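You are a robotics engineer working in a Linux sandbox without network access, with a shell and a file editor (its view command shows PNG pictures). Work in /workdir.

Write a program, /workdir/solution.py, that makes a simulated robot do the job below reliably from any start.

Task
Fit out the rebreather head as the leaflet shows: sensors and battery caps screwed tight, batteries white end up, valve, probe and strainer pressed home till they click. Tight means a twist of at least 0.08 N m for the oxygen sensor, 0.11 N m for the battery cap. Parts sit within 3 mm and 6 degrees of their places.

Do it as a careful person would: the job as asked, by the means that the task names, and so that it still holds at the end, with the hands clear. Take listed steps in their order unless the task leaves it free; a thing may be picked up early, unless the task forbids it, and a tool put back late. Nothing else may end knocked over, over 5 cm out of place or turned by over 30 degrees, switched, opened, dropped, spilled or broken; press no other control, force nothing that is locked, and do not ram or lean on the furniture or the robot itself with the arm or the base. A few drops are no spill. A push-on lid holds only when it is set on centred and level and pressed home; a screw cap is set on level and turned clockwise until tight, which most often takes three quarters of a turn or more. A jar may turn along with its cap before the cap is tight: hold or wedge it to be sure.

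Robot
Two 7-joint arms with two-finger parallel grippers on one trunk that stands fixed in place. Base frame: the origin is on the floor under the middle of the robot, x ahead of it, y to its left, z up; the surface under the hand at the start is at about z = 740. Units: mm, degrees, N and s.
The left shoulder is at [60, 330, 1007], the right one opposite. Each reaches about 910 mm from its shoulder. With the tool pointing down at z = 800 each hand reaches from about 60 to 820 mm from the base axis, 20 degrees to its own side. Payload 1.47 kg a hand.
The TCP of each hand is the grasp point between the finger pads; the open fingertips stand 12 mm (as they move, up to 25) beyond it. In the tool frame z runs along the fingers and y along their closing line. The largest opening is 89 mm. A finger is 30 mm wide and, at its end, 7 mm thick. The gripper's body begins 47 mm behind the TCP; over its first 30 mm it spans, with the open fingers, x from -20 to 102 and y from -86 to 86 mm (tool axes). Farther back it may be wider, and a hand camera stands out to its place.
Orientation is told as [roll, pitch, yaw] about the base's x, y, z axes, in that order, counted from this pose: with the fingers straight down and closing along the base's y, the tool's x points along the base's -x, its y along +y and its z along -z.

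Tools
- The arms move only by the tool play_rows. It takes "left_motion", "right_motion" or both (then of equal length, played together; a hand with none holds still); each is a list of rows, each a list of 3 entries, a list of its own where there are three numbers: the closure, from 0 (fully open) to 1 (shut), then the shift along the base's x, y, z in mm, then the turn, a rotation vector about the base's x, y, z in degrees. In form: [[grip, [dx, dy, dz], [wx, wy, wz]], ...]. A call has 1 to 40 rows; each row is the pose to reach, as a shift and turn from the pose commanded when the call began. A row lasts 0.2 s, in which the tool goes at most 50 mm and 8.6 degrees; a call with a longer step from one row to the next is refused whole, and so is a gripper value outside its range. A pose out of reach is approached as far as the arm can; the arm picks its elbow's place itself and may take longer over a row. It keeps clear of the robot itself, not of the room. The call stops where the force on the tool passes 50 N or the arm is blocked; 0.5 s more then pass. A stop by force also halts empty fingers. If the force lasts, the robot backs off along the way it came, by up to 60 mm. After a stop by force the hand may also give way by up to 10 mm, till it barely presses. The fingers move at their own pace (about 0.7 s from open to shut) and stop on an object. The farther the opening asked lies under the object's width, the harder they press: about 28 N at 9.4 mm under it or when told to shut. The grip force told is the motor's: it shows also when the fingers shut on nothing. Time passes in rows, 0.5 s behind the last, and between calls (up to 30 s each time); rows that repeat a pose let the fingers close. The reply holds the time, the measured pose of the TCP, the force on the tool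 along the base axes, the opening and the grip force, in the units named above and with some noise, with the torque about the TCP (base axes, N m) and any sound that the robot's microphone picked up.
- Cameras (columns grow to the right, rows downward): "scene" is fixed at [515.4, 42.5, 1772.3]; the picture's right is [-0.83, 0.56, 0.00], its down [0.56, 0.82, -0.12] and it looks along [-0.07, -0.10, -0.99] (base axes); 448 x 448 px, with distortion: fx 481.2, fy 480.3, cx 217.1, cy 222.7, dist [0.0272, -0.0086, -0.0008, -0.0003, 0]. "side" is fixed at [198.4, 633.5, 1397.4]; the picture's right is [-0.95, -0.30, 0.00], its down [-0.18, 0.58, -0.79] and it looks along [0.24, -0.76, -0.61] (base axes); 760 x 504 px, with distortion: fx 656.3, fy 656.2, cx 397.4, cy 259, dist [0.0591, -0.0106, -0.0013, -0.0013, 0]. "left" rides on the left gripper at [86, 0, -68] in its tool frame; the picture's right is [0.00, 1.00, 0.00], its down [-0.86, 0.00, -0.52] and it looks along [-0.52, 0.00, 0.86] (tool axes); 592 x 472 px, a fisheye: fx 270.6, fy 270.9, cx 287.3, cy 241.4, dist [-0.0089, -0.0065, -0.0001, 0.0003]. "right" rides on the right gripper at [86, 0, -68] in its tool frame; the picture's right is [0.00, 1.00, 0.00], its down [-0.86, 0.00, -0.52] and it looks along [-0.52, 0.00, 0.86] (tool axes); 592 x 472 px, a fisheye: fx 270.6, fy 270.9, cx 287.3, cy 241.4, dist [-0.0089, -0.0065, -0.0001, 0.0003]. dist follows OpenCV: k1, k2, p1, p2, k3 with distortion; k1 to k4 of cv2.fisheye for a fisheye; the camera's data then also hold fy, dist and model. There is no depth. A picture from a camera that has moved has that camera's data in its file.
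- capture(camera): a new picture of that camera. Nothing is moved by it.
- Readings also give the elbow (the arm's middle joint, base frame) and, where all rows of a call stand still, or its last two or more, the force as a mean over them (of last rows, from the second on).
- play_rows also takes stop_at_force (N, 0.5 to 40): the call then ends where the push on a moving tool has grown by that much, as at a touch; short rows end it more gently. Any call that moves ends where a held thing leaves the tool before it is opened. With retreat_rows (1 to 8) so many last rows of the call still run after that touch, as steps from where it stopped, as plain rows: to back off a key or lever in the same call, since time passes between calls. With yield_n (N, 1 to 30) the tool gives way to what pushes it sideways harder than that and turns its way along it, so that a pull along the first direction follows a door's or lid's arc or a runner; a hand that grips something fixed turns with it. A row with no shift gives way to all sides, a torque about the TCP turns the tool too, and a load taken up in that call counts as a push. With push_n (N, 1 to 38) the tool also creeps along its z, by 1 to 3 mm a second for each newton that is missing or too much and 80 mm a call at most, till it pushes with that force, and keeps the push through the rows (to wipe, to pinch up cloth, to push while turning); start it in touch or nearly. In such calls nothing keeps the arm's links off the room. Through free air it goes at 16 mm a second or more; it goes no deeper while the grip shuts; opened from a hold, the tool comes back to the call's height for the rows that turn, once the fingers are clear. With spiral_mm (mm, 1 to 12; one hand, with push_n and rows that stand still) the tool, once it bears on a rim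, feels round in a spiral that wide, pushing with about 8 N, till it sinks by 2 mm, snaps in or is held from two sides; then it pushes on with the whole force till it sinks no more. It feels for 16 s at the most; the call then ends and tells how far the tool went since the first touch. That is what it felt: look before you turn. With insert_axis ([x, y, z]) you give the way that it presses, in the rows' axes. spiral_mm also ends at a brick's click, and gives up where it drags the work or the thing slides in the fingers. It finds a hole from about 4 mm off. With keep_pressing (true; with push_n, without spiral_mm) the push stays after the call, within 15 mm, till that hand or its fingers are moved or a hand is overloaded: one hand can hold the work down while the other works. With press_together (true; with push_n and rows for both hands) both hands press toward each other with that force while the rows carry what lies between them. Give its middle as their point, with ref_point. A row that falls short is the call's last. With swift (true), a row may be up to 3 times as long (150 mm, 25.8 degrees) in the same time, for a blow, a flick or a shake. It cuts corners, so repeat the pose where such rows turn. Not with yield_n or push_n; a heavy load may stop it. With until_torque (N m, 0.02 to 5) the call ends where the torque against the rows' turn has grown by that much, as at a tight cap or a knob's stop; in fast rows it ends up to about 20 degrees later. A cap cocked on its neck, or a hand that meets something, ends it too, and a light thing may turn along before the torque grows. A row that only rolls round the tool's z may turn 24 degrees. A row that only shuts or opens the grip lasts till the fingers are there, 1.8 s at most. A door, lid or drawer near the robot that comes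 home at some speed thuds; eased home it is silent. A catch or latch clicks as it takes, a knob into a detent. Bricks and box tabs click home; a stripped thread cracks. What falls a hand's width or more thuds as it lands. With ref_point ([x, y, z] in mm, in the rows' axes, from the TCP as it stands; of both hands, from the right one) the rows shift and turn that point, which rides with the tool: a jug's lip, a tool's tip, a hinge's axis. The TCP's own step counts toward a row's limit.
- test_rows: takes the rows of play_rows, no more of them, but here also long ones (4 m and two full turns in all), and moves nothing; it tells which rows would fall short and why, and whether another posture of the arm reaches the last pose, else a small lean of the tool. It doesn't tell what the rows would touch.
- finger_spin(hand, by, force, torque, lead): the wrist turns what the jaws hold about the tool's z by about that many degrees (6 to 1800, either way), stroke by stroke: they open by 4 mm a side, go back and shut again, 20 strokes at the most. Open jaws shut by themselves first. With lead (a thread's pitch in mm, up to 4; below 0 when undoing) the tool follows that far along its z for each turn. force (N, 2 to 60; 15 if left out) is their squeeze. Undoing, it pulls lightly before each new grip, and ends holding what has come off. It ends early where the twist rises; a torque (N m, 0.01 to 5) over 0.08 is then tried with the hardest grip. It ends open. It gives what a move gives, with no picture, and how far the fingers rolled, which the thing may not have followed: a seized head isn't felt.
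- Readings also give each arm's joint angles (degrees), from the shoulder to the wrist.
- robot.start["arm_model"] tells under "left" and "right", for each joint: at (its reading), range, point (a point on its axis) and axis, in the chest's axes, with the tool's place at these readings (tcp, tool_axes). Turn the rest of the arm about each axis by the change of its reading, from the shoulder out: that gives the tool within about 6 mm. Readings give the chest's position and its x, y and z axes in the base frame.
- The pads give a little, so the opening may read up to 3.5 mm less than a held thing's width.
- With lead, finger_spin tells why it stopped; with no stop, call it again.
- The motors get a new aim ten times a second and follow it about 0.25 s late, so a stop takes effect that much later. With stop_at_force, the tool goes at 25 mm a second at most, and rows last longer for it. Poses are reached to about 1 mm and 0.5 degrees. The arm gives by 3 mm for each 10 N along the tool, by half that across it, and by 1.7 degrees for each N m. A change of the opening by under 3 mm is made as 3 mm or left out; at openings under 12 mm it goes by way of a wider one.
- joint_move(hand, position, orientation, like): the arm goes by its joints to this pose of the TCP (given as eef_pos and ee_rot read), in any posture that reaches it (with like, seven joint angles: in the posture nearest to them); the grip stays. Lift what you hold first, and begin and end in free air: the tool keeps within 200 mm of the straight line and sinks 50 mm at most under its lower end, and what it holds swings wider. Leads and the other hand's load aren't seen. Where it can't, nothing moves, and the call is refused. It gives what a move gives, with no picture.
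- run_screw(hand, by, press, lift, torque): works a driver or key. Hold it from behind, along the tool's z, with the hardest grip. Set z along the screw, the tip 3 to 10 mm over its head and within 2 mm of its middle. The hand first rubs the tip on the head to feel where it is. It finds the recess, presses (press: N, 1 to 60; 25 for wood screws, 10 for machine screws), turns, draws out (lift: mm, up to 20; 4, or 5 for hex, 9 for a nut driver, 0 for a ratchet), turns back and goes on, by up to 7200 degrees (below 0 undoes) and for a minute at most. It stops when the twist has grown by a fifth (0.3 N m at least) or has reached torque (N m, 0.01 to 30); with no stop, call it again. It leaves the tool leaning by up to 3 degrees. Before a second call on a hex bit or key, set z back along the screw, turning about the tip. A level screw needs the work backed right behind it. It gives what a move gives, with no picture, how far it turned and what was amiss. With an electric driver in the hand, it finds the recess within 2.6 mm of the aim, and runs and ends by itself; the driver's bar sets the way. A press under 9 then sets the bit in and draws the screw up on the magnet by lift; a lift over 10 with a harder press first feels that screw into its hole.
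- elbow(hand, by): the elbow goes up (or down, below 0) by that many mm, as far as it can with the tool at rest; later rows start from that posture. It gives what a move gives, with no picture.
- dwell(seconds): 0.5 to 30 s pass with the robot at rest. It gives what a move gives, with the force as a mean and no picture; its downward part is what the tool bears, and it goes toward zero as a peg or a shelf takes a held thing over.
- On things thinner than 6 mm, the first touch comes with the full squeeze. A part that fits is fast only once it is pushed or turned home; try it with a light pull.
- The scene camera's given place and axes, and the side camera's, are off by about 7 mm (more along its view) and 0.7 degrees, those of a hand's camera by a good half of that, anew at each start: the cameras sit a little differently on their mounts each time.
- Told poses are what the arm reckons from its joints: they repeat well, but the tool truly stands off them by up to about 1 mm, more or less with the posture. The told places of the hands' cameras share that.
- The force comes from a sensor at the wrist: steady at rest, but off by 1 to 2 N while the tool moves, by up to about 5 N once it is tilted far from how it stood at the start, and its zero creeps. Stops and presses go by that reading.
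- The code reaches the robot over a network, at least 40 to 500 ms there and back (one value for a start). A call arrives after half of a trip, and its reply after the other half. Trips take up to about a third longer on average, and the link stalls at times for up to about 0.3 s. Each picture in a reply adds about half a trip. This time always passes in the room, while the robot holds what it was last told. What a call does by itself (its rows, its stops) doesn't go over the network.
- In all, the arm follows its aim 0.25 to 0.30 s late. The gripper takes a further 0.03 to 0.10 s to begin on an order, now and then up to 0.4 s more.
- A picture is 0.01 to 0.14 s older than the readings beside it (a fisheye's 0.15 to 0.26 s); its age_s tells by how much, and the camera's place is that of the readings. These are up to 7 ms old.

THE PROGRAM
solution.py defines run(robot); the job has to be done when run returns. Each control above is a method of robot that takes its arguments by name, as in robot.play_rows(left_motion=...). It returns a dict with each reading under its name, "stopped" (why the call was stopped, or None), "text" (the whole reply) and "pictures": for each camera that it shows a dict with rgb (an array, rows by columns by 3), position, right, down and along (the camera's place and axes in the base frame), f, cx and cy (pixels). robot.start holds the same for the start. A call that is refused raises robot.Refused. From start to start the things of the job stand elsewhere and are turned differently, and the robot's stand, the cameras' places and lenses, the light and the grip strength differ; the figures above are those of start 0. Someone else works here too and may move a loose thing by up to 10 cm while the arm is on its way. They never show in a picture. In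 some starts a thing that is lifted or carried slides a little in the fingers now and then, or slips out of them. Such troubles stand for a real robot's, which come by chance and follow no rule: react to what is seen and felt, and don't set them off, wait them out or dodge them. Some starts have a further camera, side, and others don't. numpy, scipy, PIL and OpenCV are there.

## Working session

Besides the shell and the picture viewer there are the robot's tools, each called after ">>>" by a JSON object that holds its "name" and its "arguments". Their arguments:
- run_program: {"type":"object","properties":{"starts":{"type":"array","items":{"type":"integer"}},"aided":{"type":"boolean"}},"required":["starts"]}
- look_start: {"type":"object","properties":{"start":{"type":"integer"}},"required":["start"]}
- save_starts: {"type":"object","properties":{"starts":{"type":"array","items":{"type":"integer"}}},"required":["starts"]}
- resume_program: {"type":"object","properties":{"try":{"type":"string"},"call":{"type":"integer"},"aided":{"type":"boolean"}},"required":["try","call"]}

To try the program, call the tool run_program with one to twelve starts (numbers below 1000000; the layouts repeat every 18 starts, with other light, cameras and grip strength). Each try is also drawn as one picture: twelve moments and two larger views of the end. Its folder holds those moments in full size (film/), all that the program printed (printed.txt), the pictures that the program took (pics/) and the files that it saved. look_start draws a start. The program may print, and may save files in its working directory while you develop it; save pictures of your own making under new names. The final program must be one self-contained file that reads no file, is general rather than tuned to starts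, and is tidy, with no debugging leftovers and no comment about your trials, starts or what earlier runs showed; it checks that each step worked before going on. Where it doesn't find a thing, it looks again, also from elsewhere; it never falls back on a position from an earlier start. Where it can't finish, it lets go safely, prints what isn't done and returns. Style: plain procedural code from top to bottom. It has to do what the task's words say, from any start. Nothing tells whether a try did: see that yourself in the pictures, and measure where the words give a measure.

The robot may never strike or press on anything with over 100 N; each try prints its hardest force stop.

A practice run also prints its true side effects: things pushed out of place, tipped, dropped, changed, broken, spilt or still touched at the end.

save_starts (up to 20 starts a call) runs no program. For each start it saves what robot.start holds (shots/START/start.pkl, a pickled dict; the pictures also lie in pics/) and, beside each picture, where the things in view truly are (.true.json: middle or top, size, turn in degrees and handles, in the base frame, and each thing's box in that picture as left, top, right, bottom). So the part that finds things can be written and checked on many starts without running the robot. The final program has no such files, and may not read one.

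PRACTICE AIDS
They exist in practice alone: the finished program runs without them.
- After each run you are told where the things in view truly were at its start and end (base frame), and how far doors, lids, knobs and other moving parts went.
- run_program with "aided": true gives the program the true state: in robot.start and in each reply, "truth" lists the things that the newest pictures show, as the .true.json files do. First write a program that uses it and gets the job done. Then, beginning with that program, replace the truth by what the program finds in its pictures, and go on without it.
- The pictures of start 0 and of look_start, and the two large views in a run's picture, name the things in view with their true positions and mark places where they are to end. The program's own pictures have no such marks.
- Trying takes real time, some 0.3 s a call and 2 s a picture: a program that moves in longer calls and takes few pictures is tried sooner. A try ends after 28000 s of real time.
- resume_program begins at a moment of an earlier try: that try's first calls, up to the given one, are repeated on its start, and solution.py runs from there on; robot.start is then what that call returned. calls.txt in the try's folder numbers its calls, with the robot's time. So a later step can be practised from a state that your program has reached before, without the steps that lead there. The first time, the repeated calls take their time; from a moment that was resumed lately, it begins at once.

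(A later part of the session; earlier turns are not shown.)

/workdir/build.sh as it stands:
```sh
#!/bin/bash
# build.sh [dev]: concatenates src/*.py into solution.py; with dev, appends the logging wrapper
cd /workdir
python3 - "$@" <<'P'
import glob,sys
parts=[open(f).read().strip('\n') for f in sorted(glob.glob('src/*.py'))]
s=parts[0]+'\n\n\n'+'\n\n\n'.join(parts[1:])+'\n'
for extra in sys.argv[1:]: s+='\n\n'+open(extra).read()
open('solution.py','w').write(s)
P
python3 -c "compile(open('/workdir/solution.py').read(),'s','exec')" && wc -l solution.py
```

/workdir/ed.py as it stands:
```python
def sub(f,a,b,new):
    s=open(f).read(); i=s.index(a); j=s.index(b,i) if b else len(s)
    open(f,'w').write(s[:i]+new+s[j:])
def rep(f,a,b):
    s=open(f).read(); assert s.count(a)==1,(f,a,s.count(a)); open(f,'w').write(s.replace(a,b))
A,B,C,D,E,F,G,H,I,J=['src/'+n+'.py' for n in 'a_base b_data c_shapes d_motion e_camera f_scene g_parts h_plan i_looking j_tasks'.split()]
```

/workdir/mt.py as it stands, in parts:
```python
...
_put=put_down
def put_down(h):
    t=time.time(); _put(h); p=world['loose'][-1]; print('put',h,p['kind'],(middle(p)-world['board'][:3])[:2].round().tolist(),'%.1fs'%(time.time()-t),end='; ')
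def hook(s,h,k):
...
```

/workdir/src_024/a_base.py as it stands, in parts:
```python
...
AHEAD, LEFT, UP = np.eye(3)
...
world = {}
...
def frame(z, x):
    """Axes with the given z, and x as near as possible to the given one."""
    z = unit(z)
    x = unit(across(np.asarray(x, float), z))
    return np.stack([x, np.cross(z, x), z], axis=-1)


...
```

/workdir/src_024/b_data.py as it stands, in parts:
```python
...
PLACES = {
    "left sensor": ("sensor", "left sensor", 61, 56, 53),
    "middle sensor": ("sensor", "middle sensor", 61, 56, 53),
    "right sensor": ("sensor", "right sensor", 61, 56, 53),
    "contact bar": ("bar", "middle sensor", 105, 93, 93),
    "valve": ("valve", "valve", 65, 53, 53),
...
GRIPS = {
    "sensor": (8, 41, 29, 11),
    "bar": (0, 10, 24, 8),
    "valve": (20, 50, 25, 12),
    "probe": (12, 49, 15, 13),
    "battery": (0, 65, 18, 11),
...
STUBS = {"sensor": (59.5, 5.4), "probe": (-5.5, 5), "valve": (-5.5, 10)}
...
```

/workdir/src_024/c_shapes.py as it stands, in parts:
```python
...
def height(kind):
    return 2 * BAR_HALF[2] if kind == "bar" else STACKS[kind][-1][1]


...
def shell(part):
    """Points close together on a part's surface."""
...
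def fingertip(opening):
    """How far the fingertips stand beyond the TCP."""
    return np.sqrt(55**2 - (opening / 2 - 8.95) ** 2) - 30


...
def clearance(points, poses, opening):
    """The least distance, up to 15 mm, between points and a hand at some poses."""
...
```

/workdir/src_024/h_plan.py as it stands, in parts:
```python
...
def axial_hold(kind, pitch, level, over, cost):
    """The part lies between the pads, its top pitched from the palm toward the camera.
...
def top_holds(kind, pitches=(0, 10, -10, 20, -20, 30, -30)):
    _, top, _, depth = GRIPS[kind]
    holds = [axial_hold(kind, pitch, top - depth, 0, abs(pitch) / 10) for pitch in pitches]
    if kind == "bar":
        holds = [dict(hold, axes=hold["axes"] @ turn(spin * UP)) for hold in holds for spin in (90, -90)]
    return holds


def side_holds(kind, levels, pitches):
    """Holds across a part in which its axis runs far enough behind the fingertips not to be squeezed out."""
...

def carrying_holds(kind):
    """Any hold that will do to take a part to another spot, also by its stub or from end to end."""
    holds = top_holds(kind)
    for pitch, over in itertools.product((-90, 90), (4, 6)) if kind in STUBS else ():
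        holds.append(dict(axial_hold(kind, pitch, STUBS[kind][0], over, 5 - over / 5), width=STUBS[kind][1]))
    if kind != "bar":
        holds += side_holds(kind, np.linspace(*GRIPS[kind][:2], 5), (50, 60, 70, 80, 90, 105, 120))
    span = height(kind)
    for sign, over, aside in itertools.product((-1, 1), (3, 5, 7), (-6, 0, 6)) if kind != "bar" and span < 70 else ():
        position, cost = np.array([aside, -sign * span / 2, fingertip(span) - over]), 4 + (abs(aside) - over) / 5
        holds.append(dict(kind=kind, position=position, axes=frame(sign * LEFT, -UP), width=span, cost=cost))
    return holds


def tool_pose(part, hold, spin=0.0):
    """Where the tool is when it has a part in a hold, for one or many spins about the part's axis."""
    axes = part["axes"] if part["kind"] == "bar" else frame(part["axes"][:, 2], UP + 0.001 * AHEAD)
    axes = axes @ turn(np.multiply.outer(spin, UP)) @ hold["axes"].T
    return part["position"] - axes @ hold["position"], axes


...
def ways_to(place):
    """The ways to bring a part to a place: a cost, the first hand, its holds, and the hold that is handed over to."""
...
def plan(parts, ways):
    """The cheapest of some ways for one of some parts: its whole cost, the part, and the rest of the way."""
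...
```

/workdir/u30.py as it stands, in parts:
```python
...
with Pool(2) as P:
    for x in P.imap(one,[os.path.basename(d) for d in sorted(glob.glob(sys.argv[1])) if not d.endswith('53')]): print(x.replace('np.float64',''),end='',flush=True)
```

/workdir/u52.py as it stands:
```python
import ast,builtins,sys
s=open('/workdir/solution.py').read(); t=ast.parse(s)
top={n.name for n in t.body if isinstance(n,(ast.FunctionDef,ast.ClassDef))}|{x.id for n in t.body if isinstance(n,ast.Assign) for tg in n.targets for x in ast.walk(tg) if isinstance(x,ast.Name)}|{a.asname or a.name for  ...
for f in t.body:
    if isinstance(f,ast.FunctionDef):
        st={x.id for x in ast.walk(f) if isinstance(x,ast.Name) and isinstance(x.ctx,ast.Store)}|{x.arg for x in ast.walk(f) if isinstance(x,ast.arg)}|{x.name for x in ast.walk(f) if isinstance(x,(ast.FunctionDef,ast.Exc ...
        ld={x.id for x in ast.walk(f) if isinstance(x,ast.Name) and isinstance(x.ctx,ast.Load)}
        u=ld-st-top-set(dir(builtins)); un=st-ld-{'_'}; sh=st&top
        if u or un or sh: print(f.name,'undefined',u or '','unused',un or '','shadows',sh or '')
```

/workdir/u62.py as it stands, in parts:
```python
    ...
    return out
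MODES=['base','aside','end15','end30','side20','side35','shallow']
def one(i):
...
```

```bash
cd /workdir && python3 - <<'P'
from ed import *
sub(H,'def carrying_holds(kind):','def tool_pose(','''def end_holds(kind):
    """Holds from end to end; those by a corner of the pads are a last resort."""
    holds, span = [], height(kind)
    for sign, over, aside in itertools.product((-1, 1), (1.5, 3, 5, 7), (-10, -6, 0, 6, 10)):
        position = np.array([aside, -sign * span / 2, fingertip(span) - over])
        cost = 4 + (abs(aside) - over) / 5 + 6 * (over < 3 or abs(aside) > 6)
        holds.append(dict(kind=kind, position=position, axes=frame(sign * LEFT, -UP), width=span, cost=cost))
    return holds


def carrying_holds(kind):
    """Any hold that will do to take a part to another spot, also a shallow one or one by its stub."""
    holds, levels = top_holds(kind), np.linspace(*GRIPS[kind][:2], 5)
    if kind == "bar":
        return holds
    holds += side_holds(kind, levels, (50, 60, 70, 80, 90, 105, 120))
    holds += [axial_hold(kind, pitch, level, 2, 10) for pitch in (-90, 90) for level in levels]
    for pitch, over in itertools.product((-90, 90), (4, 6)) if kind in STUBS else ():
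        holds.append(dict(axial_hold(kind, pitch, STUBS[kind][0], over, 5 - over / 5), width=STUBS[kind][1]))
    return holds + (end_holds(kind) if height(kind) < 70 else [])


''')
s=open('u62.py').read().replace("MODES=['base','aside','end15','end30','side20','side35','shallow']","MODES=['base']")
open('u62.py','w').write(s)
P
for k in probe valve battery cap; do timeout 250 python3 u62.py $k 200 | sed 's/np.float64//g' | cut -c1-700; done
```

```text
probe infeasible 18 of 200 {} none 18
[(109, -107, (530.0)), (112, 34, (630.0)), (103, -3, (530.0)), (104, 24, (680.0)), (117, 49, (680.0)), (128, 42, (680.0)), (117, -11, (680.0)), (116, 24, (630.0)), (123, 26, (680.0)), (124, 29, (680.0)), (129, 13, (630.0)), (101, 117, (530.0)), (126, -11, (680.0)), (113, 3, (680.0)), (135, 1, (580.0)), (97, 1, (630.0)), (101, 166, (580.0)), (119, 3, (680.0))]
valve infeasible 5 of 200 {} none 5
[(112, 34, (630.0)), (104, 24, (680.0)), (107, 7, (630.0)), (117, 49, (680.0)), (134, -15, (680.0))]
battery infeasible 12 of 200 {} none 12
[(112, 34, (630.0)), (103, -3, (530.0)), (104, 24, (680.0)), (118, -33, (680.0)), (117, 49, (680.0)), (123, -21, (630.0)), (123, 26, (680.0)), (124, 29, (680.0)), (129, 13, (630.0)), (126, -11, (680.0)), (102, -31, (630.0)), (134, -15, (680.0))]
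cap infeasible 10 of 200 {} none 10
[(106, 15, (680.0)), (112, 34, (630.0)), (117, 49, (680.0)), (117, -11, (680.0)), (116, 24, (630.0)), (126, -11, (680.0)), (113, 3, (680.0)), (135, 1, (580.0)), (105, 18, (630.0)), (119, 3, (680.0))]
```

```bash
cd /workdir && (timeout 575 python3 mt.py "list(range(400,418))" | cut -c1-260)
```

```text
400 sim 977 cpu 47: rearrange []; put left sensor [-110.0, 70.0] 3.4s; rearrange []; put right valve [-50.0, -210.0] 2.8s; 
401 sim 980 cpu 38: 
402 sim 991 cpu 42: rearrange []; put left probe [50.0, 150.0] 2.3s; 
403 sim 1031 cpu 53: rearrange []; put left valve [70.0, 170.0] 3.5s; rearrange []; put right probe [-30.0, -150.0] 3.5s; 
     ('near', 'left', ('fetch', 'rearrange', '<genexpr>', 'carry_off', 'put_down', 'release', 'set_opening', 'stay')) (np.float64(0.0), [624.0, 59.0, 782.0])
404 sim 977 cpu 45: rearrange []; put left sensor [70.0, 230.0] 3.1s; 
405 sim 994 cpu 71: rearrange []; put left sensor [-110.0, 150.0] 31.0s; 
406 sim 967 cpu 41: 
407 sim 978 cpu 39: rearrange []; put left sensor [-110.0, 70.0] 2.6s; 
408 sim 954 cpu 38: rearrange []; put left probe [69.0, 250.0] 2.4s; 
     ('reach', 'right', ('fetch', 'pick', 'inspect', 'look_around', 'travel')) [433.0, 177.0, 77.0]
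409 sim 1028 cpu 42: put right sensor [-10.0, -210.0] 3.0s; 
410 sim 996 cpu 45: rearrange []; put right valve [10.0, -210.0] 2.9s; rearrange []; put left probe [50.0, 230.0] 2.4s; 
411 sim 953 cpu 39: 
412 sim 972 cpu 46: 
413 sim 974 cpu 40: rearrange []; put right valve [50.0, -150.0] 3.4s; 
     ('near', 'right', ('fetch', 'rearrange', '<genexpr>', 'carry_off', 'put_down', 'release', 'set_opening', 'stay')) (np.float64(0.4), [553.0, -98.0, 782.0])
414 sim 953 cpu 37: 
415 sim 977 cpu 42: rearrange []; put right probe [70.0, -170.0] 2.5s; 
416 sim 1003 cpu 43: put right sensor [70.0, -170.0] 2.7s; rearrange []; put right valve [70.0, -170.0] 3.0s; 
417 sim 1029 cpu 40: put right sensor [-110.0, 70.0] 2.6s; rearrange []; put right probe [-110.0, 70.0] 2.7s; 
     ('reach', 'right', ('carry_off', 'pick', 'inspect', 'look_around', 'travel')) [433.0, 177.0, 77.0]
```

```bash
cd /workdir && ./build.sh && awk 'length>120' solution.py | wc -l; python3 u52.py 2>&1 | tail; python3 -m pyflakes solution.py 2>&1 | head; diff sol_022.py solution.py | grep '^[<>]' | wc -l; grep -n "print(" solution.py
```

```text
2097 solution.py
0
reset_posture undefined  unused {None} shadows 
brightening undefined  unused {'lines'} shadows 
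survey undefined  unused {None} shadows 
python3.13: No module named pyflakes
175
2068:            print(*arguments, f"({setback})")
2097:    print("Not done: " + ", ".join(to_do) if to_do else "The head is fitted out.")
```

```bash
cd /workdir && python3 - <<'P'
s=open('mt.py').read()
s=s.replace("t=time.time(); _put(h); p=world['loose'][-1];","t=time.time(); hold=world['held'][h]; _put(h); p=world['loose'][-1]; pl=[q for q in PLACES if PLACES[q][0]==p['kind'] and q not in world['fitted']][0]; print('[hold',hold['position'].round(1),hold['axes'][:,2].round(2),hold['width'],'self %.1f'%clearance(shell(hold),[(np.zeros(3),np.eye(3))],hold['width']+7),'axis',p['axes'][:,2].round(1).tolist(),'ahead %.1f]'%plan([p],ways_to(pl))[0],end=' ');")
open('mt.py','w').write(s)
P
timeout 575 python3 mt.py "[403,413,405,400]" | cut -c1-460
```

```text
403 sim 1031 cpu 56: rearrange []; [hold [-5.5  0.  18.9] [-1. -0.  0.] 10 self 2.0 axis [0.0, 1.0, -0.0] ahead 5.2] put left valve [70.0, 170.0] 5.5s; rearrange []; [hold [-0.  24.5 17.8] [-0. -1.  0.] 49 self 3.5 axis [0.7, 0.7, 0.0] ahead 7.7] put right probe [-30.0, -150.0] 4.5s; 
     ('near', 'left', ('fetch', 'rearrange', '<genexpr>', 'carry_off', 'put_down', 'release', 'set_opening', 'stay')) (np.float64(0.0), [624.0, 59.0, 782.0])
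413 sim 974 cpu 42: rearrange []; [hold [-5.5  0.  18.9] [-1.  0.  0.] 10 self 2.0 axis [0.0, -1.0, -0.0] ahead 4.9] put right valve [50.0, -150.0] 5.4s; 
     ('near', 'right', ('fetch', 'rearrange', '<genexpr>', 'carry_off', 'put_down', 'release', 'set_opening', 'stay')) (np.float64(0.4), [553.0, -98.0, 782.0])
405 sim 994 cpu 76: rearrange []; [hold [-59.5   0.   20.7] [ 1. -0. -0.] 5.4 self 3.0 axis [1.0, 0.0, 0.0] ahead 4.9] put left sensor [-110.0, 150.0] 34.1s; 
400 sim 977 cpu 51: rearrange []; [hold [24.5  0.  17.2] [-1. -0.  0.] 29 self 3.4 axis [0.7, 0.7, -0.0] ahead 4.7] put left sensor [-110.0, 70.0] 4.7s; rearrange []; [hold [50.   0.  14.9] [-1.  0. -0.] 25 self 3.7 axis [0.7, -0.7, -0.0] ahead 4.8] put right valve [-50.0, -210.0] 4.4s; 
```

```bash
cd /workdir && ./build.sh && wc -l solution.py && cp solution.py sol_025.py && rm -rf src_025 && cp -r src src_025 && python -c "import ast;ast.parse(open('solution.py').read());print('ok')" && grep -n "print(" solution.py && ls
```

```text
2097 solution.py
2097 solution.py
ok
2068:            print(*arguments, f"({setback})")
2097:    print("Not done: " + ", ".join(to_do) if to_do else "The head is fitted out.")
__pycache__
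ba_head.py
build.sh
cal005.pkl
calib0.pkl
caprows.pkl
caps.pkl
cases011.pkl
dbg.py
dbg_battery.pkl
dbg_probe.pkl
dbg_sensor.pkl
dbg_tube.pkl
dbg_valve.pkl
dev.py
dev_survey.py
devwrap.py
e1.py
e2.py
e3.py
e4.py
e5.py
e6.py
e7.py
e8.py
ed.py
ev.py
exp.py
exp2.py
exp3.py
groups011.pkl
handovers.pkl
lg.sh
m_motion_old.py
mem.log
mk_loose.py
mk_truth.py
mock.py
mont.py
mt.py
mt2.py
mt_random.txt
off.py
p1.py
p2.py
p3.py
pics
ps.log
real_worlds.pkl
resume.json
resume.py
rl.py
rs.py
runs
rworlds.pkl
shots
sol_020.py
sol_022.py
sol_025.py
solution.py
src
src_020
src_022
src_024
src_025
st.py
start0
strainers.pkl
t1.py
t2.py
t3.py
t4.py
t5.py
t6.py
t7.py
t8.py
t9.py
tilted.pkl
tools_cam.py
tools_mont.py
tools_truth.py
tracks.pkl
truth_parts.pkl
u1.py
u10.pkl
u10.py
u11.py
u12.py
u13.py
u14.py
u15.py
u16.py
u17.py
u18.py
u19.py
u2.py
u20.py
u21.py
u22.py
u23.py
u24.py
u25.py
u26.py
u27.py
u28.py
u29.py
u3.py
u30.py
u31.py
u32.py
u33.py
u34.py
u35.py
u36.py
u37.py
u38.py
u39.py
u4.py
u40.py
u41.py
u42.py
u43.py
u44.py
u45.py
u46.py
u47.py
u48.py
u49.py
u5.py
u50.py
u51.py
u52.py
u53.py
u54.py
u55.py
u56.py
u57.py
u58.py
u59.py
u6.py
u60.pkl
u60.py
u61.py
u62.py
u63.py
u7.py
u8.py
u9.py
v
worlds.pkl
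x1.py
```

>>> {"name": "run_program", "arguments": {"starts": [9000,9001,9002,9003,9004,9005,9006,9007,9008,9009,9010,9011]}}

```text
start 9000: the program ran to its end; ended at 1258 s after 410 calls; force stops 0; side effects: none; picture: runs/025_start9000/film.png
truly, at the start (base frame, mm): sensor contact bar middle [490.0, 165.0, 769.0], turned -90.0 degrees; battery middle [468.0, -179.0, 783.0], turned 85.0 degrees; battery middle [368.0, -49.0, 783.0], turned 29.0 degrees; centre tube middle [539.0, 209.0, 791.0], turned -173.0 degrees; water trap sleeve middle [562.0, 106.0, 769.0], turned 156.0 degrees; oxygen sensor middle [412.0, -73.0, 766.0], turned 74.0 degrees; oxygen sensor middle [630.0, 127.0, 766.0], turned 125.0 degrees; oxygen sensor middle [374.0, 206.0, 765.0], turned 92.0 degrees; battery cap middle [543.0, -176.0, 765.0], turned -81.0 degrees; battery cap middle [383.0, -145.0, 765.0], turned -54.0 degrees; solenoid valve middle [519.0, -232.0, 764.0], turned -31.0 degrees; temperature probe middle [556.0, -224.0, 759.0], turned -19.0 degrees; strainer cap middle [615.0, -298.0, 759.0], turned 79.0 degrees; rebreather head middle [530.0, -30.0, 797.0], turned -90.0 degrees; rebreather job board middle [505.0, -30.0, 754.0], turned -90.0 degrees
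truly, at the end (base frame, mm): sensor contact bar middle [489.0, -29.0, 839.0], turned -90.0 degrees; battery middle [558.0, -84.0, 823.0], turned 94.0 degrees; battery middle [559.0, 24.0, 823.0], turned 52.0 degrees; centre tube middle [542.0, -30.0, 831.0], turned 162.0 degrees; water trap sleeve middle [542.0, -31.0, 829.0], turned -158.0 degrees; oxygen sensor middle [488.0, -85.0, 819.0], turned 154.0 degrees; oxygen sensor middle [488.0, -29.0, 819.0], turned -134.0 degrees; oxygen sensor middle [488.0, 27.0, 819.0], turned 143.0 degrees; battery cap middle [558.0, -84.0, 847.0], turned -71.0 degrees; battery cap middle [558.0, 24.0, 847.0], turned -55.0 degrees; solenoid valve middle [596.0, -8.0, 819.0], turned 86.0 degrees; temperature probe middle [596.0, -54.0, 816.0], turned -119.0 degrees; strainer cap middle [542.0, -30.0, 867.0], turned 107.0 degrees; blue hose middle [652.0, -455.0, 744.0]; red hose middle [652.0, -573.0, 744.0]
The head is fitted out.

start 9001: the program ran to its end; ended at 1286 s after 453 calls; force stops 0; side effects: none; picture: runs/025_start9001/film.png
truly, at the start (base frame, mm): sensor contact bar middle [540.0, 215.0, 769.0], turned -90.0 degrees; battery middle [660.0, -139.0, 783.0], turned -142.0 degrees; battery middle [465.0, -304.0, 749.0], turned -1.0 degrees; centre tube middle [672.0, 376.0, 758.0], turned -178.0 degrees; water trap sleeve middle [620.0, 175.0, 769.0], turned 90.0 degrees; oxygen sensor middle [418.0, 261.0, 765.0], turned -94.0 degrees; oxygen sensor middle [424.0, 173.0, 766.0], turned 2.0 degrees; oxygen sensor middle [417.0, 52.0, 765.0], turned -78.0 degrees; battery cap middle [421.0, -124.0, 765.0], turned -145.0 degrees; battery cap middle [569.0, -209.0, 765.0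], turned -73.0 degrees; solenoid valve middle [597.0, -114.0, 763.0], turned 18.0 degrees; temperature probe middle [675.0, -227.0, 758.0], turned -62.0 degrees; strainer cap middle [407.0, -268.0, 754.0], turned 126.0 degrees; rebreather head middle [580.0, 20.0, 797.0], turned -90.0 degrees; rebreather job board middle [555.0, 20.0, 754.0], turned -90.0 degrees; rebreather head leaflet middle [843.0, 23.0, 873.0], turned -86.0 degrees
truly, at the end (base frame, mm): sensor contact bar middle [537.0, 20.0, 839.0], turned -90.0 degrees; battery middle [608.0, 74.0, 823.0], turned 167.0 degrees; battery middle [607.0, -34.0, 823.0], turned 72.0 degrees; centre tube middle [591.0, 20.0, 831.0], turned 6.0 degrees; water trap sleeve middle [591.0, 20.0, 829.0], turned 20.0 degrees; oxygen sensor middle [538.0, 77.0, 819.0], turned 121.0 degrees; oxygen sensor middle [537.0, -35.0, 819.0], turned -116.0 degrees; oxygen sensor middle [537.0, 21.0, 819.0], turned -139.0 degrees; battery cap middle [608.0, 74.0, 847.0], turned -159.0 degrees; battery cap middle [607.0, -34.0, 847.0], turned -56.0 degrees; solenoid valve middle [645.0, 42.0, 820.0], turned -131.0 degrees; temperature probe middle [645.0, -4.0, 817.0], turned -106.0 degrees; strainer cap middle [591.0, 20.0, 867.0], turned -150.0 degrees; red hose middle [702.0, -523.0, 744.0]; blue hose middle [702.0, -405.0, 744.0]
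tube (the tube slipped out of the left hand)
The head is fitted out.

start 9002: the program ran to its end; ended at 1237 s after 466 calls; force stops 0; side effects: none; picture: runs/025_start9002/film.png
truly, at the start (base frame, mm): sensor contact bar middle [590.0, 65.0, 769.0], turned -90.0 degrees; battery middle [432.0, -263.0, 749.0], turned -85.0 degrees; battery middle [562.0, -289.0, 783.0], turned 21.0 degrees; centre tube middle [819.0, 112.0, 758.0], turned -92.0 degrees; water trap sleeve middle [674.0, 108.0, 769.0], turned 75.0 degrees; oxygen sensor middle [506.0, 146.0, 765.0], turned 119.0 degrees; oxygen sensor middle [485.0, 53.0, 766.0], turned -23.0 degrees; oxygen sensor middle [487.0, -55.0, 766.0], turned -73.0 degrees; battery cap middle [577.0, -344.0, 765.0], turned -77.0 degrees; battery cap middle [678.0, -289.0, 765.0], turned -147.0 degrees; solenoid valve middle [559.0, -393.0, 764.0], turned -82.0 degrees; temperature probe middle [513.0, -215.0, 758.0], turned 60.0 degrees; strainer cap middle [459.0, -350.0, 757.0], turned -32.0 degrees; rebreather head middle [630.0, -130.0, 797.0], turned -90.0 degrees; rebreather job board middle [605.0, -130.0, 754.0], turned -90.0 degrees
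truly, at the end (base frame, mm): sensor contact bar middle [588.0, -130.0, 839.0], turned -90.0 degrees; battery middle [657.0, -184.0, 823.0], turned 22.0 degrees; battery middle [658.0, -76.0, 823.0], turned 31.0 degrees; centre tube middle [641.0, -130.0, 831.0], turned -124.0 degrees; water trap sleeve middle [642.0, -130.0, 829.0], turned 125.0 degrees; oxygen sensor middle [588.0, -186.0, 819.0], turned 108.0 degrees; oxygen sensor middle [588.0, -130.0, 819.0], turned 102.0 degrees; oxygen sensor middle [588.0, -74.0, 819.0], turned 65.0 degrees; battery cap middle [658.0, -184.0, 847.0], turned -69.0 degrees; battery cap middle [658.0, -76.0, 847.0], turned -133.0 degrees; solenoid valve middle [696.0, -108.0, 820.0], turned -113.0 degrees; temperature probe middle [696.0, -154.0, 816.0], turned 94.0 degrees; strainer cap middle [641.0, -130.0, 867.0], turned 62.0 degrees
left sensor (the sensor is not where it was)
left battery (the battery slipped out of the right hand)
The head is fitted out.

start 9003: the program ran to its end; ended at 1275 s after 428 calls; force stops 0; side effects: none; picture: runs/025_start9003/film.png
truly, at the start (base frame, mm): sensor contact bar middle [540.0, 115.0, 769.0], turned -90.0 degrees; battery middle [611.0, -343.0, 783.0], turned 129.0 degrees; battery middle [378.0, -329.0, 749.0], turned -90.0 degrees; centre tube middle [651.0, 189.0, 791.0], turned 81.0 degrees; water trap sleeve middle [421.0, -150.0, 769.0], turned -152.0 degrees; oxygen sensor middle [600.0, 127.0, 766.0], turned 67.0 degrees; oxygen sensor middle [644.0, 57.0, 766.0], turned -59.0 degrees; oxygen sensor middle [415.0, 171.0, 765.0], turned 74.0 degrees; battery cap middle [395.0, 18.0, 757.0], turned 92.0 degrees; battery cap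 middle [557.0, -295.0, 765.0], turned -69.0 degrees; solenoid valve middle [442.0, -248.0, 764.0], turned -26.0 degrees; temperature probe middle [584.0, -197.0, 758.0], turned 75.0 degrees; strainer cap middle [675.0, -260.0, 759.0], turned 153.0 degrees; rebreather head middle [580.0, -80.0, 797.0], turned -90.0 degrees; rebreather job board middle [555.0, -80.0, 754.0], turned -90.0 degrees
truly, at the end (base frame, mm): sensor contact bar middle [537.0, -80.0, 839.0], turned -89.0 degrees; battery middle [608.0, -26.0, 823.0], turned 155.0 degrees; battery middle [608.0, -134.0, 823.0], turned 83.0 degrees; centre tube middle [591.0, -80.0, 831.0], turned 54.0 degrees; water trap sleeve middle [592.0, -80.0, 829.0], turned 165.0 degrees; oxygen sensor middle [538.0, -136.0, 819.0], turned 147.0 degrees; oxygen sensor middle [538.0, -80.0, 819.0], turned 94.0 degrees; oxygen sensor middle [537.0, -24.0, 819.0], turned 133.0 degrees; battery cap middle [608.0, -134.0, 847.0], turned 35.0 degrees; battery cap middle [608.0, -26.0, 847.0], turned -42.0 degrees; solenoid valve middle [646.0, -58.0, 820.0], turned 144.0 degrees; temperature probe middle [646.0, -104.0, 816.0], turned 122.0 degrees; strainer cap middle [591.0, -80.0, 867.0], turned 174.0 degrees; blue hose middle [703.0, -505.0, 744.0]; red hose middle [702.0, -623.0, 744.0]
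The head is fitted out.

start 9004: the program ran to its end; ended at 1233 s after 396 calls; force stops 0; side effects: none; picture: runs/025_start9004/film.png
truly, at the start (base frame, mm): sensor contact bar middle [590.0, 215.0, 769.0], turned -90.0 degrees; battery middle [475.0, -180.0, 783.0], turned -141.0 degrees; battery middle [671.0, -209.0, 783.0], turned -124.0 degrees; centre tube middle [699.0, 149.0, 791.0], turned -91.0 degrees; water trap sleeve middle [484.0, 70.0, 769.0], turned -75.0 degrees; oxygen sensor middle [476.0, -21.0, 766.0], turned 36.0 degrees; oxygen sensor middle [552.0, 248.0, 766.0], turned -25.0 degrees; oxygen sensor middle [473.0, 261.0, 765.0], turned 29.0 degrees; battery cap middle [477.0, 153.0, 765.0], turned -77.0 degrees; battery cap middle [620.0, -194.0, 765.0], turned -63.0 degrees; solenoid valve middle [622.0, -103.0, 764.0], turned 126.0 degrees; temperature probe middle [409.0, -150.0, 748.0], turned -172.0 degrees; strainer cap middle [548.0, -247.0, 759.0], turned 73.0 degrees; rebreather head middle [630.0, 20.0, 797.0], turned -90.0 degrees; rebreather job board middle [605.0, 20.0, 754.0], turned -90.0 degrees
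truly, at the end (base frame, mm): sensor contact bar middle [588.0, 20.0, 839.0], turned -90.0 degrees; battery middle [658.0, 75.0, 823.0], turned -115.0 degrees; battery middle [657.0, -34.0, 823.0], turned -105.0 degrees; centre tube middle [641.0, 20.0, 831.0], turned -106.0 degrees; water trap sleeve middle [641.0, 20.0, 829.0], turned -136.0 degrees; oxygen sensor middle [588.0, 76.0, 819.0], turned -121.0 degrees; oxygen sensor middle [587.0, -36.0, 819.0], turned 86.0 degrees; oxygen sensor middle [587.0, 20.0, 819.0], turned -97.0 degrees; battery cap middle [658.0, 74.0, 847.0], turned -69.0 degrees; battery cap middle [657.0, -34.0, 847.0], turned -62.0 degrees; solenoid valve middle [695.0, 42.0, 819.0], turned -122.0 degrees; temperature probe middle [695.0, -4.0, 817.0], turned 155.0 degrees; strainer cap middle [641.0, 20.0, 867.0], turned 111.0 degrees
The head is fitted out.

start 9005: the program ran to its end; ended at 1336 s after 416 calls; force stops 0; side effects: none; picture: runs/025_start9005/film.png
truly, at the start (base frame, mm): sensor contact bar middle [590.0, 115.0, 769.0], turned -90.0 degrees; battery middle [479.0, -109.0, 783.0], turned 142.0 degrees; battery middle [432.0, -201.0, 749.0], turned 87.0 degrees; centre tube middle [675.0, 160.0, 791.0], turned 90.0 degrees; water trap sleeve middle [701.0, 62.0, 769.0], turned 136.0 degrees; oxygen sensor middle [891.0, 175.0, 755.0], turned 178.0 degrees; oxygen sensor middle [475.0, 115.0, 766.0], turned 0.0 degrees; oxygen sensor middle [506.0, -60.0, 766.0], turned 169.0 degrees; battery cap middle [497.0, -1.0, 765.0], turned -96.0 degrees; battery cap middle [656.0, -204.0, 765.0], turned -86.0 degrees; solenoid valve middle [598.0, -232.0, 764.0], turned 81.0 degrees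; temperature probe middle [717.0, -258.0, 758.0], turned -44.0 degrees; strainer cap middle [750.0, -363.0, 754.0], turned -127.0 degrees; rebreather head middle [630.0, -80.0, 797.0], turned -90.0 degrees; rebreather job board middle [605.0, -80.0, 754.0], turned -90.0 degrees
truly, at the end (base frame, mm): sensor contact bar middle [589.0, -80.0, 839.0], turned -90.0 degrees; battery middle [659.0, -26.0, 823.0], turned 141.0 degrees; battery middle [658.0, -135.0, 823.0], turned -127.0 degrees; centre tube middle [642.0, -80.0, 831.0], turned 47.0 degrees; water trap sleeve middle [642.0, -81.0, 829.0], turned 75.0 degrees; oxygen sensor middle [588.0, -136.0, 819.0], turned -45.0 degrees; oxygen sensor middle [588.0, -80.0, 819.0], turned -116.0 degrees; oxygen sensor middle [588.0, -24.0, 819.0], turned -115.0 degrees; battery cap middle [658.0, -26.0, 847.0], turned -105.0 degrees; battery cap middle [658.0, -134.0, 847.0], turned -10.0 degrees; solenoid valve middle [696.0, -58.0, 819.0], turned -120.0 degrees; temperature probe middle [696.0, -104.0, 817.0], turned -99.0 degrees; strainer cap middle [642.0, -80.0, 867.0], turned -110.0 degrees
The head is fitted out.

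start 9006: the program ran to its end; ended at 1115 s after 401 calls; force stops 0; side effects: none; picture: runs/025_start9006/film.png
truly, at the start (base frame, mm): sensor contact bar middle [590.0, 65.0, 769.0], turned -90.0 degrees; battery middle [548.0, -443.0, 749.0], turned 0.0 degrees; battery middle [568.0, -314.0, 783.0], turned 54.0 degrees; centre tube middle [726.0, 237.0, 758.0], turned 160.0 degrees; water trap sleeve middle [710.0, 27.0, 769.0], turned 173.0 degrees; oxygen sensor middle [480.0, 151.0, 765.0], turned 23.0 degrees; oxygen sensor middle [474.0, 43.0, 766.0], turned -40.0 degrees; oxygen sensor middle [635.0, -3.0, 766.0], turned -104.0 degrees; battery cap middle [735.0, -399.0, 765.0], turned -112.0 degrees; battery cap middle [468.0, -300.0, 765.0], turned 55.0 degrees; solenoid valve middle [618.0, -370.0, 764.0], turned -134.0 degrees; temperature probe middle [496.0, -92.0, 758.0], turned 25.0 degrees; strainer cap middle [700.0, -276.0, 759.0], turned -55.0 degrees; rebreather head middle [630.0, -130.0, 797.0], turned -90.0 degrees; rebreather job board middle [605.0, -130.0, 754.0], turned -90.0 degrees
truly, at the end (base frame, mm): sensor contact bar middle [589.0, -130.0, 839.0], turned -90.0 degrees; battery middle [658.0, -184.0, 823.0], turned -142.0 degrees; battery middle [658.0, -76.0, 823.0], turned 70.0 degrees; centre tube middle [642.0, -130.0, 831.0], turned 94.0 degrees; water trap sleeve middle [643.0, -130.0, 829.0], turned -124.0 degrees; oxygen sensor middle [588.0, -74.0, 819.0], turned 132.0 degrees; oxygen sensor middle [588.0, -186.0, 819.0], turned 94.0 degrees; oxygen sensor middle [588.0, -130.0, 819.0], turned 135.0 degrees; battery cap middle [658.0, -76.0, 847.0], turned -83.0 degrees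; battery cap middle [658.0, -184.0, 847.0], turned 66.0 degrees; solenoid valve middle [696.0, -108.0, 819.0], turned -119.0 degrees; temperature probe middle [696.0, -154.0, 817.0], turned 89.0 degrees; strainer cap middle [642.0, -130.0, 867.0], turned -37.0 degrees
The head is fitted out.

start 9007: the program ran to its end; ended at 1196 s after 417 calls; force stops 0; side effects: none; picture: runs/025_start9007/film.png
truly, at the start (base frame, mm): sensor contact bar middle [640.0, 165.0, 769.0], turned -90.0 degrees; battery middle [528.0, -236.0, 783.0], turned 69.0 degrees; battery middle [721.0, -252.0, 783.0], turned -17.0 degrees; centre tube middle [706.0, 195.0, 791.0], turned 134.0 degrees; water trap sleeve middle [720.0, 125.0, 769.0], turned 90.0 degrees; oxygen sensor middle [780.0, 224.0, 766.0], turned 0.0 degrees; oxygen sensor middle [521.0, 225.0, 765.0], turned -52.0 degrees; oxygen sensor middle [486.0, -75.0, 755.0], turned -150.0 degrees; battery cap middle [716.0, -151.0, 765.0], turned -84.0 degrees; battery cap middle [672.0, -264.0, 765.0], turned 147.0 degrees; solenoid valve middle [626.0, -167.0, 763.0], turned 69.0 degrees; temperature probe middle [768.0, -285.0, 759.0], turned 79.0 degrees; strainer cap middle [599.0, -239.0, 759.0], turned 70.0 degrees; rebreather head middle [680.0, -30.0, 797.0], turned -90.0 degrees; rebreather job board middle [655.0, -30.0, 754.0], turned -90.0 degrees; red hose middle [802.0, -573.0, 744.0]
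truly, at the end (base frame, mm): sensor contact bar middle [638.0, -30.0, 839.0], turned -90.0 degrees; battery middle [708.0, 24.0, 823.0], turned 99.0 degrees; battery middle [707.0, -84.0, 823.0], turned 6.0 degrees; centre tube middle [691.0, -30.0, 831.0], turned 116.0 degrees; water trap sleeve middle [692.0, -30.0, 829.0], turned 21.0 degrees; oxygen sensor middle [637.0, -86.0, 819.0], turned 146.0 degrees; oxygen sensor middle [638.0, 26.0, 819.0], turned -107.0 degrees; oxygen sensor middle [638.0, -30.0, 819.0], turned 58.0 degrees; battery cap middle [708.0, 24.0, 847.0], turned -125.0 degrees; battery cap middle [707.0, -84.0, 847.0], turned 158.0 degrees; solenoid valve middle [746.0, -8.0, 819.0], turned -141.0 degrees; temperature probe middle [746.0, -54.0, 817.0], turned -110.0 degrees; strainer cap middle [691.0, -30.0, 867.0], turned -32.0 degrees
The head is fitted out.

start 9008: the program ran to its end; ended at 1168 s after 397 calls; force stops 0; side effects: none; picture: runs/025_start9008/film.png
truly, at the start (base frame, mm): sensor contact bar middle [540.0, 165.0, 769.0], turned -90.0 degrees; battery middle [382.0, -41.0, 749.0], turned -90.0 degrees; battery middle [456.0, -73.0, 783.0], turned -146.0 degrees; centre tube middle [445.0, 12.0, 791.0], turned -152.0 degrees; water trap sleeve middle [620.0, 125.0, 769.0], turned 90.0 degrees; oxygen sensor middle [679.0, 209.0, 765.0], turned 110.0 degrees; oxygen sensor middle [470.0, 153.0, 778.0], turned -90.0 degrees; oxygen sensor middle [620.0, 183.0, 766.0], turned -156.0 degrees; battery cap middle [503.0, -219.0, 765.0], turned -137.0 degrees; battery cap middle [438.0, -172.0, 765.0], turned -83.0 degrees; solenoid valve middle [642.0, -301.0, 763.0], turned -167.0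 degrees; temperature probe middle [457.0, -127.0, 758.0], turned -112.0 degrees; strainer cap middle [657.0, -221.0, 759.0], turned 93.0 degrees; rebreather head middle [580.0, -30.0, 797.0], turned -90.0 degrees; rebreather job board middle [555.0, -30.0, 754.0], turned -90.0 degrees
truly, at the end (base frame, mm): sensor contact bar middle [539.0, -29.0, 839.0], turned -90.0 degrees; battery middle [609.0, -84.0, 823.0], turned 9.0 degrees; battery middle [608.0, 24.0, 823.0], turned -127.0 degrees; centre tube middle [592.0, -30.0, 831.0], turned -161.0 degrees; water trap sleeve middle [592.0, -30.0, 829.0], turned 20.0 degrees; oxygen sensor middle [538.0, -30.0, 819.0], turned 133.0 degrees; oxygen sensor middle [538.0, 26.0, 819.0], turned -95.0 degrees; oxygen sensor middle [538.0, -86.0, 819.0], turned 148.0 degrees; battery cap middle [608.0, 24.0, 847.0], turned -123.0 degrees; battery cap middle [608.0, -84.0, 847.0], turned -95.0 degrees; solenoid valve middle [646.0, -8.0, 819.0], turned -131.0 degrees; temperature probe middle [646.0, -54.0, 817.0], turned 131.0 degrees; strainer cap middle [592.0, -30.0, 867.0], turned 109.0 degrees; blue hose middle [702.0, -455.0, 744.0]; red hose middle [702.0, -573.0, 744.0]
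The head is fitted out.

start 9009: the program ran to its end; ended at 1368 s after 459 calls; force stops 0; side effects: none; picture: runs/025_start9009/film.png
truly, at the start (base frame, mm): sensor contact bar middle [590.0, 115.0, 769.0], turned -90.0 degrees; battery middle [704.0, -394.0, 749.0], turned 0.0 degrees; battery middle [606.0, -203.0, 783.0], turned -123.0 degrees; centre tube middle [707.0, 181.0, 791.0], turned 125.0 degrees; water trap sleeve middle [653.0, 103.0, 769.0], turned -176.0 degrees; oxygen sensor middle [492.0, 230.0, 755.0], turned 144.0 degrees; oxygen sensor middle [447.0, -19.0, 755.0], turned 168.0 degrees; oxygen sensor middle [450.0, 141.0, 760.0], turned 165.0 degrees; battery cap middle [441.0, -278.0, 756.0], turned -85.0 degrees; battery cap middle [546.0, -383.0, 756.0], turned -180.0 degrees; solenoid valve middle [428.0, -178.0, 753.0], turned -58.0 degrees; temperature probe middle [734.0, -307.0, 758.0], turned -29.0 degrees; strainer cap middle [459.0, 25.0, 757.0], turned 69.0 degrees; rebreather head middle [630.0, -80.0, 797.0], turned -90.0 degrees; rebreather job board middle [605.0, -80.0, 754.0], turned -90.0 degrees
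truly, at the end (base frame, mm): sensor contact bar middle [589.0, -80.0, 839.0], turned -90.0 degrees; battery middle [657.0, -134.0, 823.0], turned 61.0 degrees; battery middle [658.0, -26.0, 823.0], turned -111.0 degrees; centre tube middle [642.0, -81.0, 831.0], turned 96.0 degrees; water trap sleeve middle [642.0, -81.0, 829.0], turned -121.0 degrees; oxygen sensor middle [588.0, -24.0, 819.0], turned -109.0 degrees; oxygen sensor middle [588.0, -136.0, 819.0], turned 72.0 degrees; oxygen sensor middle [588.0, -80.0, 819.0], turned -136.0 degrees; battery cap middle [658.0, -134.0, 847.0], turned -25.0 degrees; battery cap middle [658.0, -26.0, 847.0], turned -165.0 degrees; solenoid valve middle [696.0, -58.0, 819.0], turned -176.0 degrees; temperature probe middle [696.0, -104.0, 816.0], turned -108.0 degrees; strainer cap middle [642.0, -81.0, 867.0], turned 9.0 degrees
The head is fitted out.

start 9010: the program ran to its end; ended at 1231 s after 419 calls; force stops 0; side effects: none; picture: runs/025_start9010/film.png
truly, at the start (base frame, mm): sensor contact bar middle [540.0, 215.0, 769.0], turned -90.0 degrees; battery middle [498.0, -212.0, 783.0], turned -169.0 degrees; battery middle [634.0, -156.0, 783.0], turned 2.0 degrees; centre tube middle [433.0, 258.0, 791.0], turned -78.0 degrees; water trap sleeve middle [652.0, 189.0, 769.0], turned -132.0 degrees; oxygen sensor middle [422.0, 95.0, 765.0], turned -7.0 degrees; oxygen sensor middle [437.0, 39.0, 765.0], turned -42.0 degrees; oxygen sensor middle [437.0, 181.0, 765.0], turned -140.0 degrees; battery cap middle [451.0, -55.0, 765.0], turned 3.0 degrees; battery cap middle [724.0, -231.0, 757.0], turned -86.0 degrees; solenoid valve middle [628.0, -205.0, 763.0], turned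 135.0 degrees; temperature probe middle [580.0, -97.0, 758.0], turned 92.0 degrees; strainer cap middle [534.0, -128.0, 759.0], turned 63.0 degrees; rebreather head middle [580.0, 20.0, 797.0], turned -90.0 degrees; rebreather job board middle [555.0, 20.0, 754.0], turned -90.0 degrees
truly, at the end (base frame, mm): sensor contact bar middle [539.0, 20.0, 839.0], turned -90.0 degrees; battery middle [608.0, 74.0, 823.0], turned -120.0 degrees; battery middle [608.0, -33.0, 823.0], turned 15.0 degrees; centre tube middle [592.0, 20.0, 831.0], turned -97.0 degrees; water trap sleeve middle [592.0, 21.0, 829.0], turned 150.0 degrees; oxygen sensor middle [538.0, 77.0, 819.0], turned 121.0 degrees; oxygen sensor middle [538.0, 21.0, 819.0], turned 140.0 degrees; oxygen sensor middle [538.0, -35.0, 819.0], turned -124.0 degrees; battery cap middle [608.0, 74.0, 847.0], turned 27.0 degrees; battery cap middle [608.0, -34.0, 847.0], turned -12.0 degrees; solenoid valve middle [646.0, 42.0, 819.0], turned -144.0 degrees; temperature probe middle [646.0, -4.0, 817.0], turned 109.0 degrees; strainer cap middle [592.0, 20.0, 867.0], turned 74.0 degrees; red hose middle [702.0, -523.0, 744.0]; blue hose middle [702.0, -405.0, 744.0]
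The head is fitted out.

start 9011: the program ran to its end; ended at 1138 s after 397 calls; force stops 0; side effects: none; picture: runs/025_start9011/film.png
truly, at the start (base frame, mm): sensor contact bar middle [540.0, 215.0, 769.0], turned -90.0 degrees; battery middle [418.0, -11.0, 783.0], turned -84.0 degrees; battery middle [430.0, -167.0, 783.0], turned 113.0 degrees; centre tube middle [638.0, 380.0, 758.0], turned 158.0 degrees; water trap sleeve middle [419.0, 42.0, 769.0], turned -174.0 degrees; oxygen sensor middle [505.0, 236.0, 766.0], turned -53.0 degrees; oxygen sensor middle [675.0, 177.0, 766.0], turned -22.0 degrees; oxygen sensor middle [501.0, 326.0, 755.0], turned 19.0 degrees; battery cap middle [430.0, 110.0, 765.0], turned 33.0 degrees; battery cap middle [658.0, -215.0, 765.0], turned 44.0 degrees; solenoid valve middle [549.0, -216.0, 764.0], turned 70.0 degrees; temperature probe middle [428.0, -67.0, 758.0], turned 80.0 degrees; strainer cap middle [633.0, -148.0, 759.0], turned 111.0 degrees; rebreather head middle [580.0, 20.0, 797.0], turned -90.0 degrees; rebreather job board middle [555.0, 20.0, 754.0], turned -90.0 degrees
truly, at the end (base frame, mm): sensor contact bar middle [539.0, 19.0, 839.0], turned -90.0 degrees; battery middle [608.0, 74.0, 823.0], turned -60.0 degrees; battery middle [608.0, -35.0, 823.0], turned 139.0 degrees; centre tube middle [591.0, 19.0, 831.0], turned 105.0 degrees; water trap sleeve middle [592.0, 19.0, 829.0], turned -128.0 degrees; oxygen sensor middle [538.0, -36.0, 819.0], turned -50.0 degrees; oxygen sensor middle [538.0, 76.0, 819.0], turned 146.0 degrees; oxygen sensor middle [538.0, 20.0, 819.0], turned -154.0 degrees; battery cap middle [608.0, -34.0, 847.0], turned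 15.0 degrees; battery cap middle [608.0, 74.0, 847.0], turned 72.0 degrees; solenoid valve middle [646.0, 42.0, 819.0], turned -95.0 degrees; temperature probe middle [646.0, -4.0, 816.0], turned 135.0 degrees; strainer cap middle [591.0, 19.0, 867.0], turned 123.0 degrees; red hose middle [702.0, -523.0, 744.0]; blue hose middle [702.0, -405.0, 744.0]
The head is fitted out.
```

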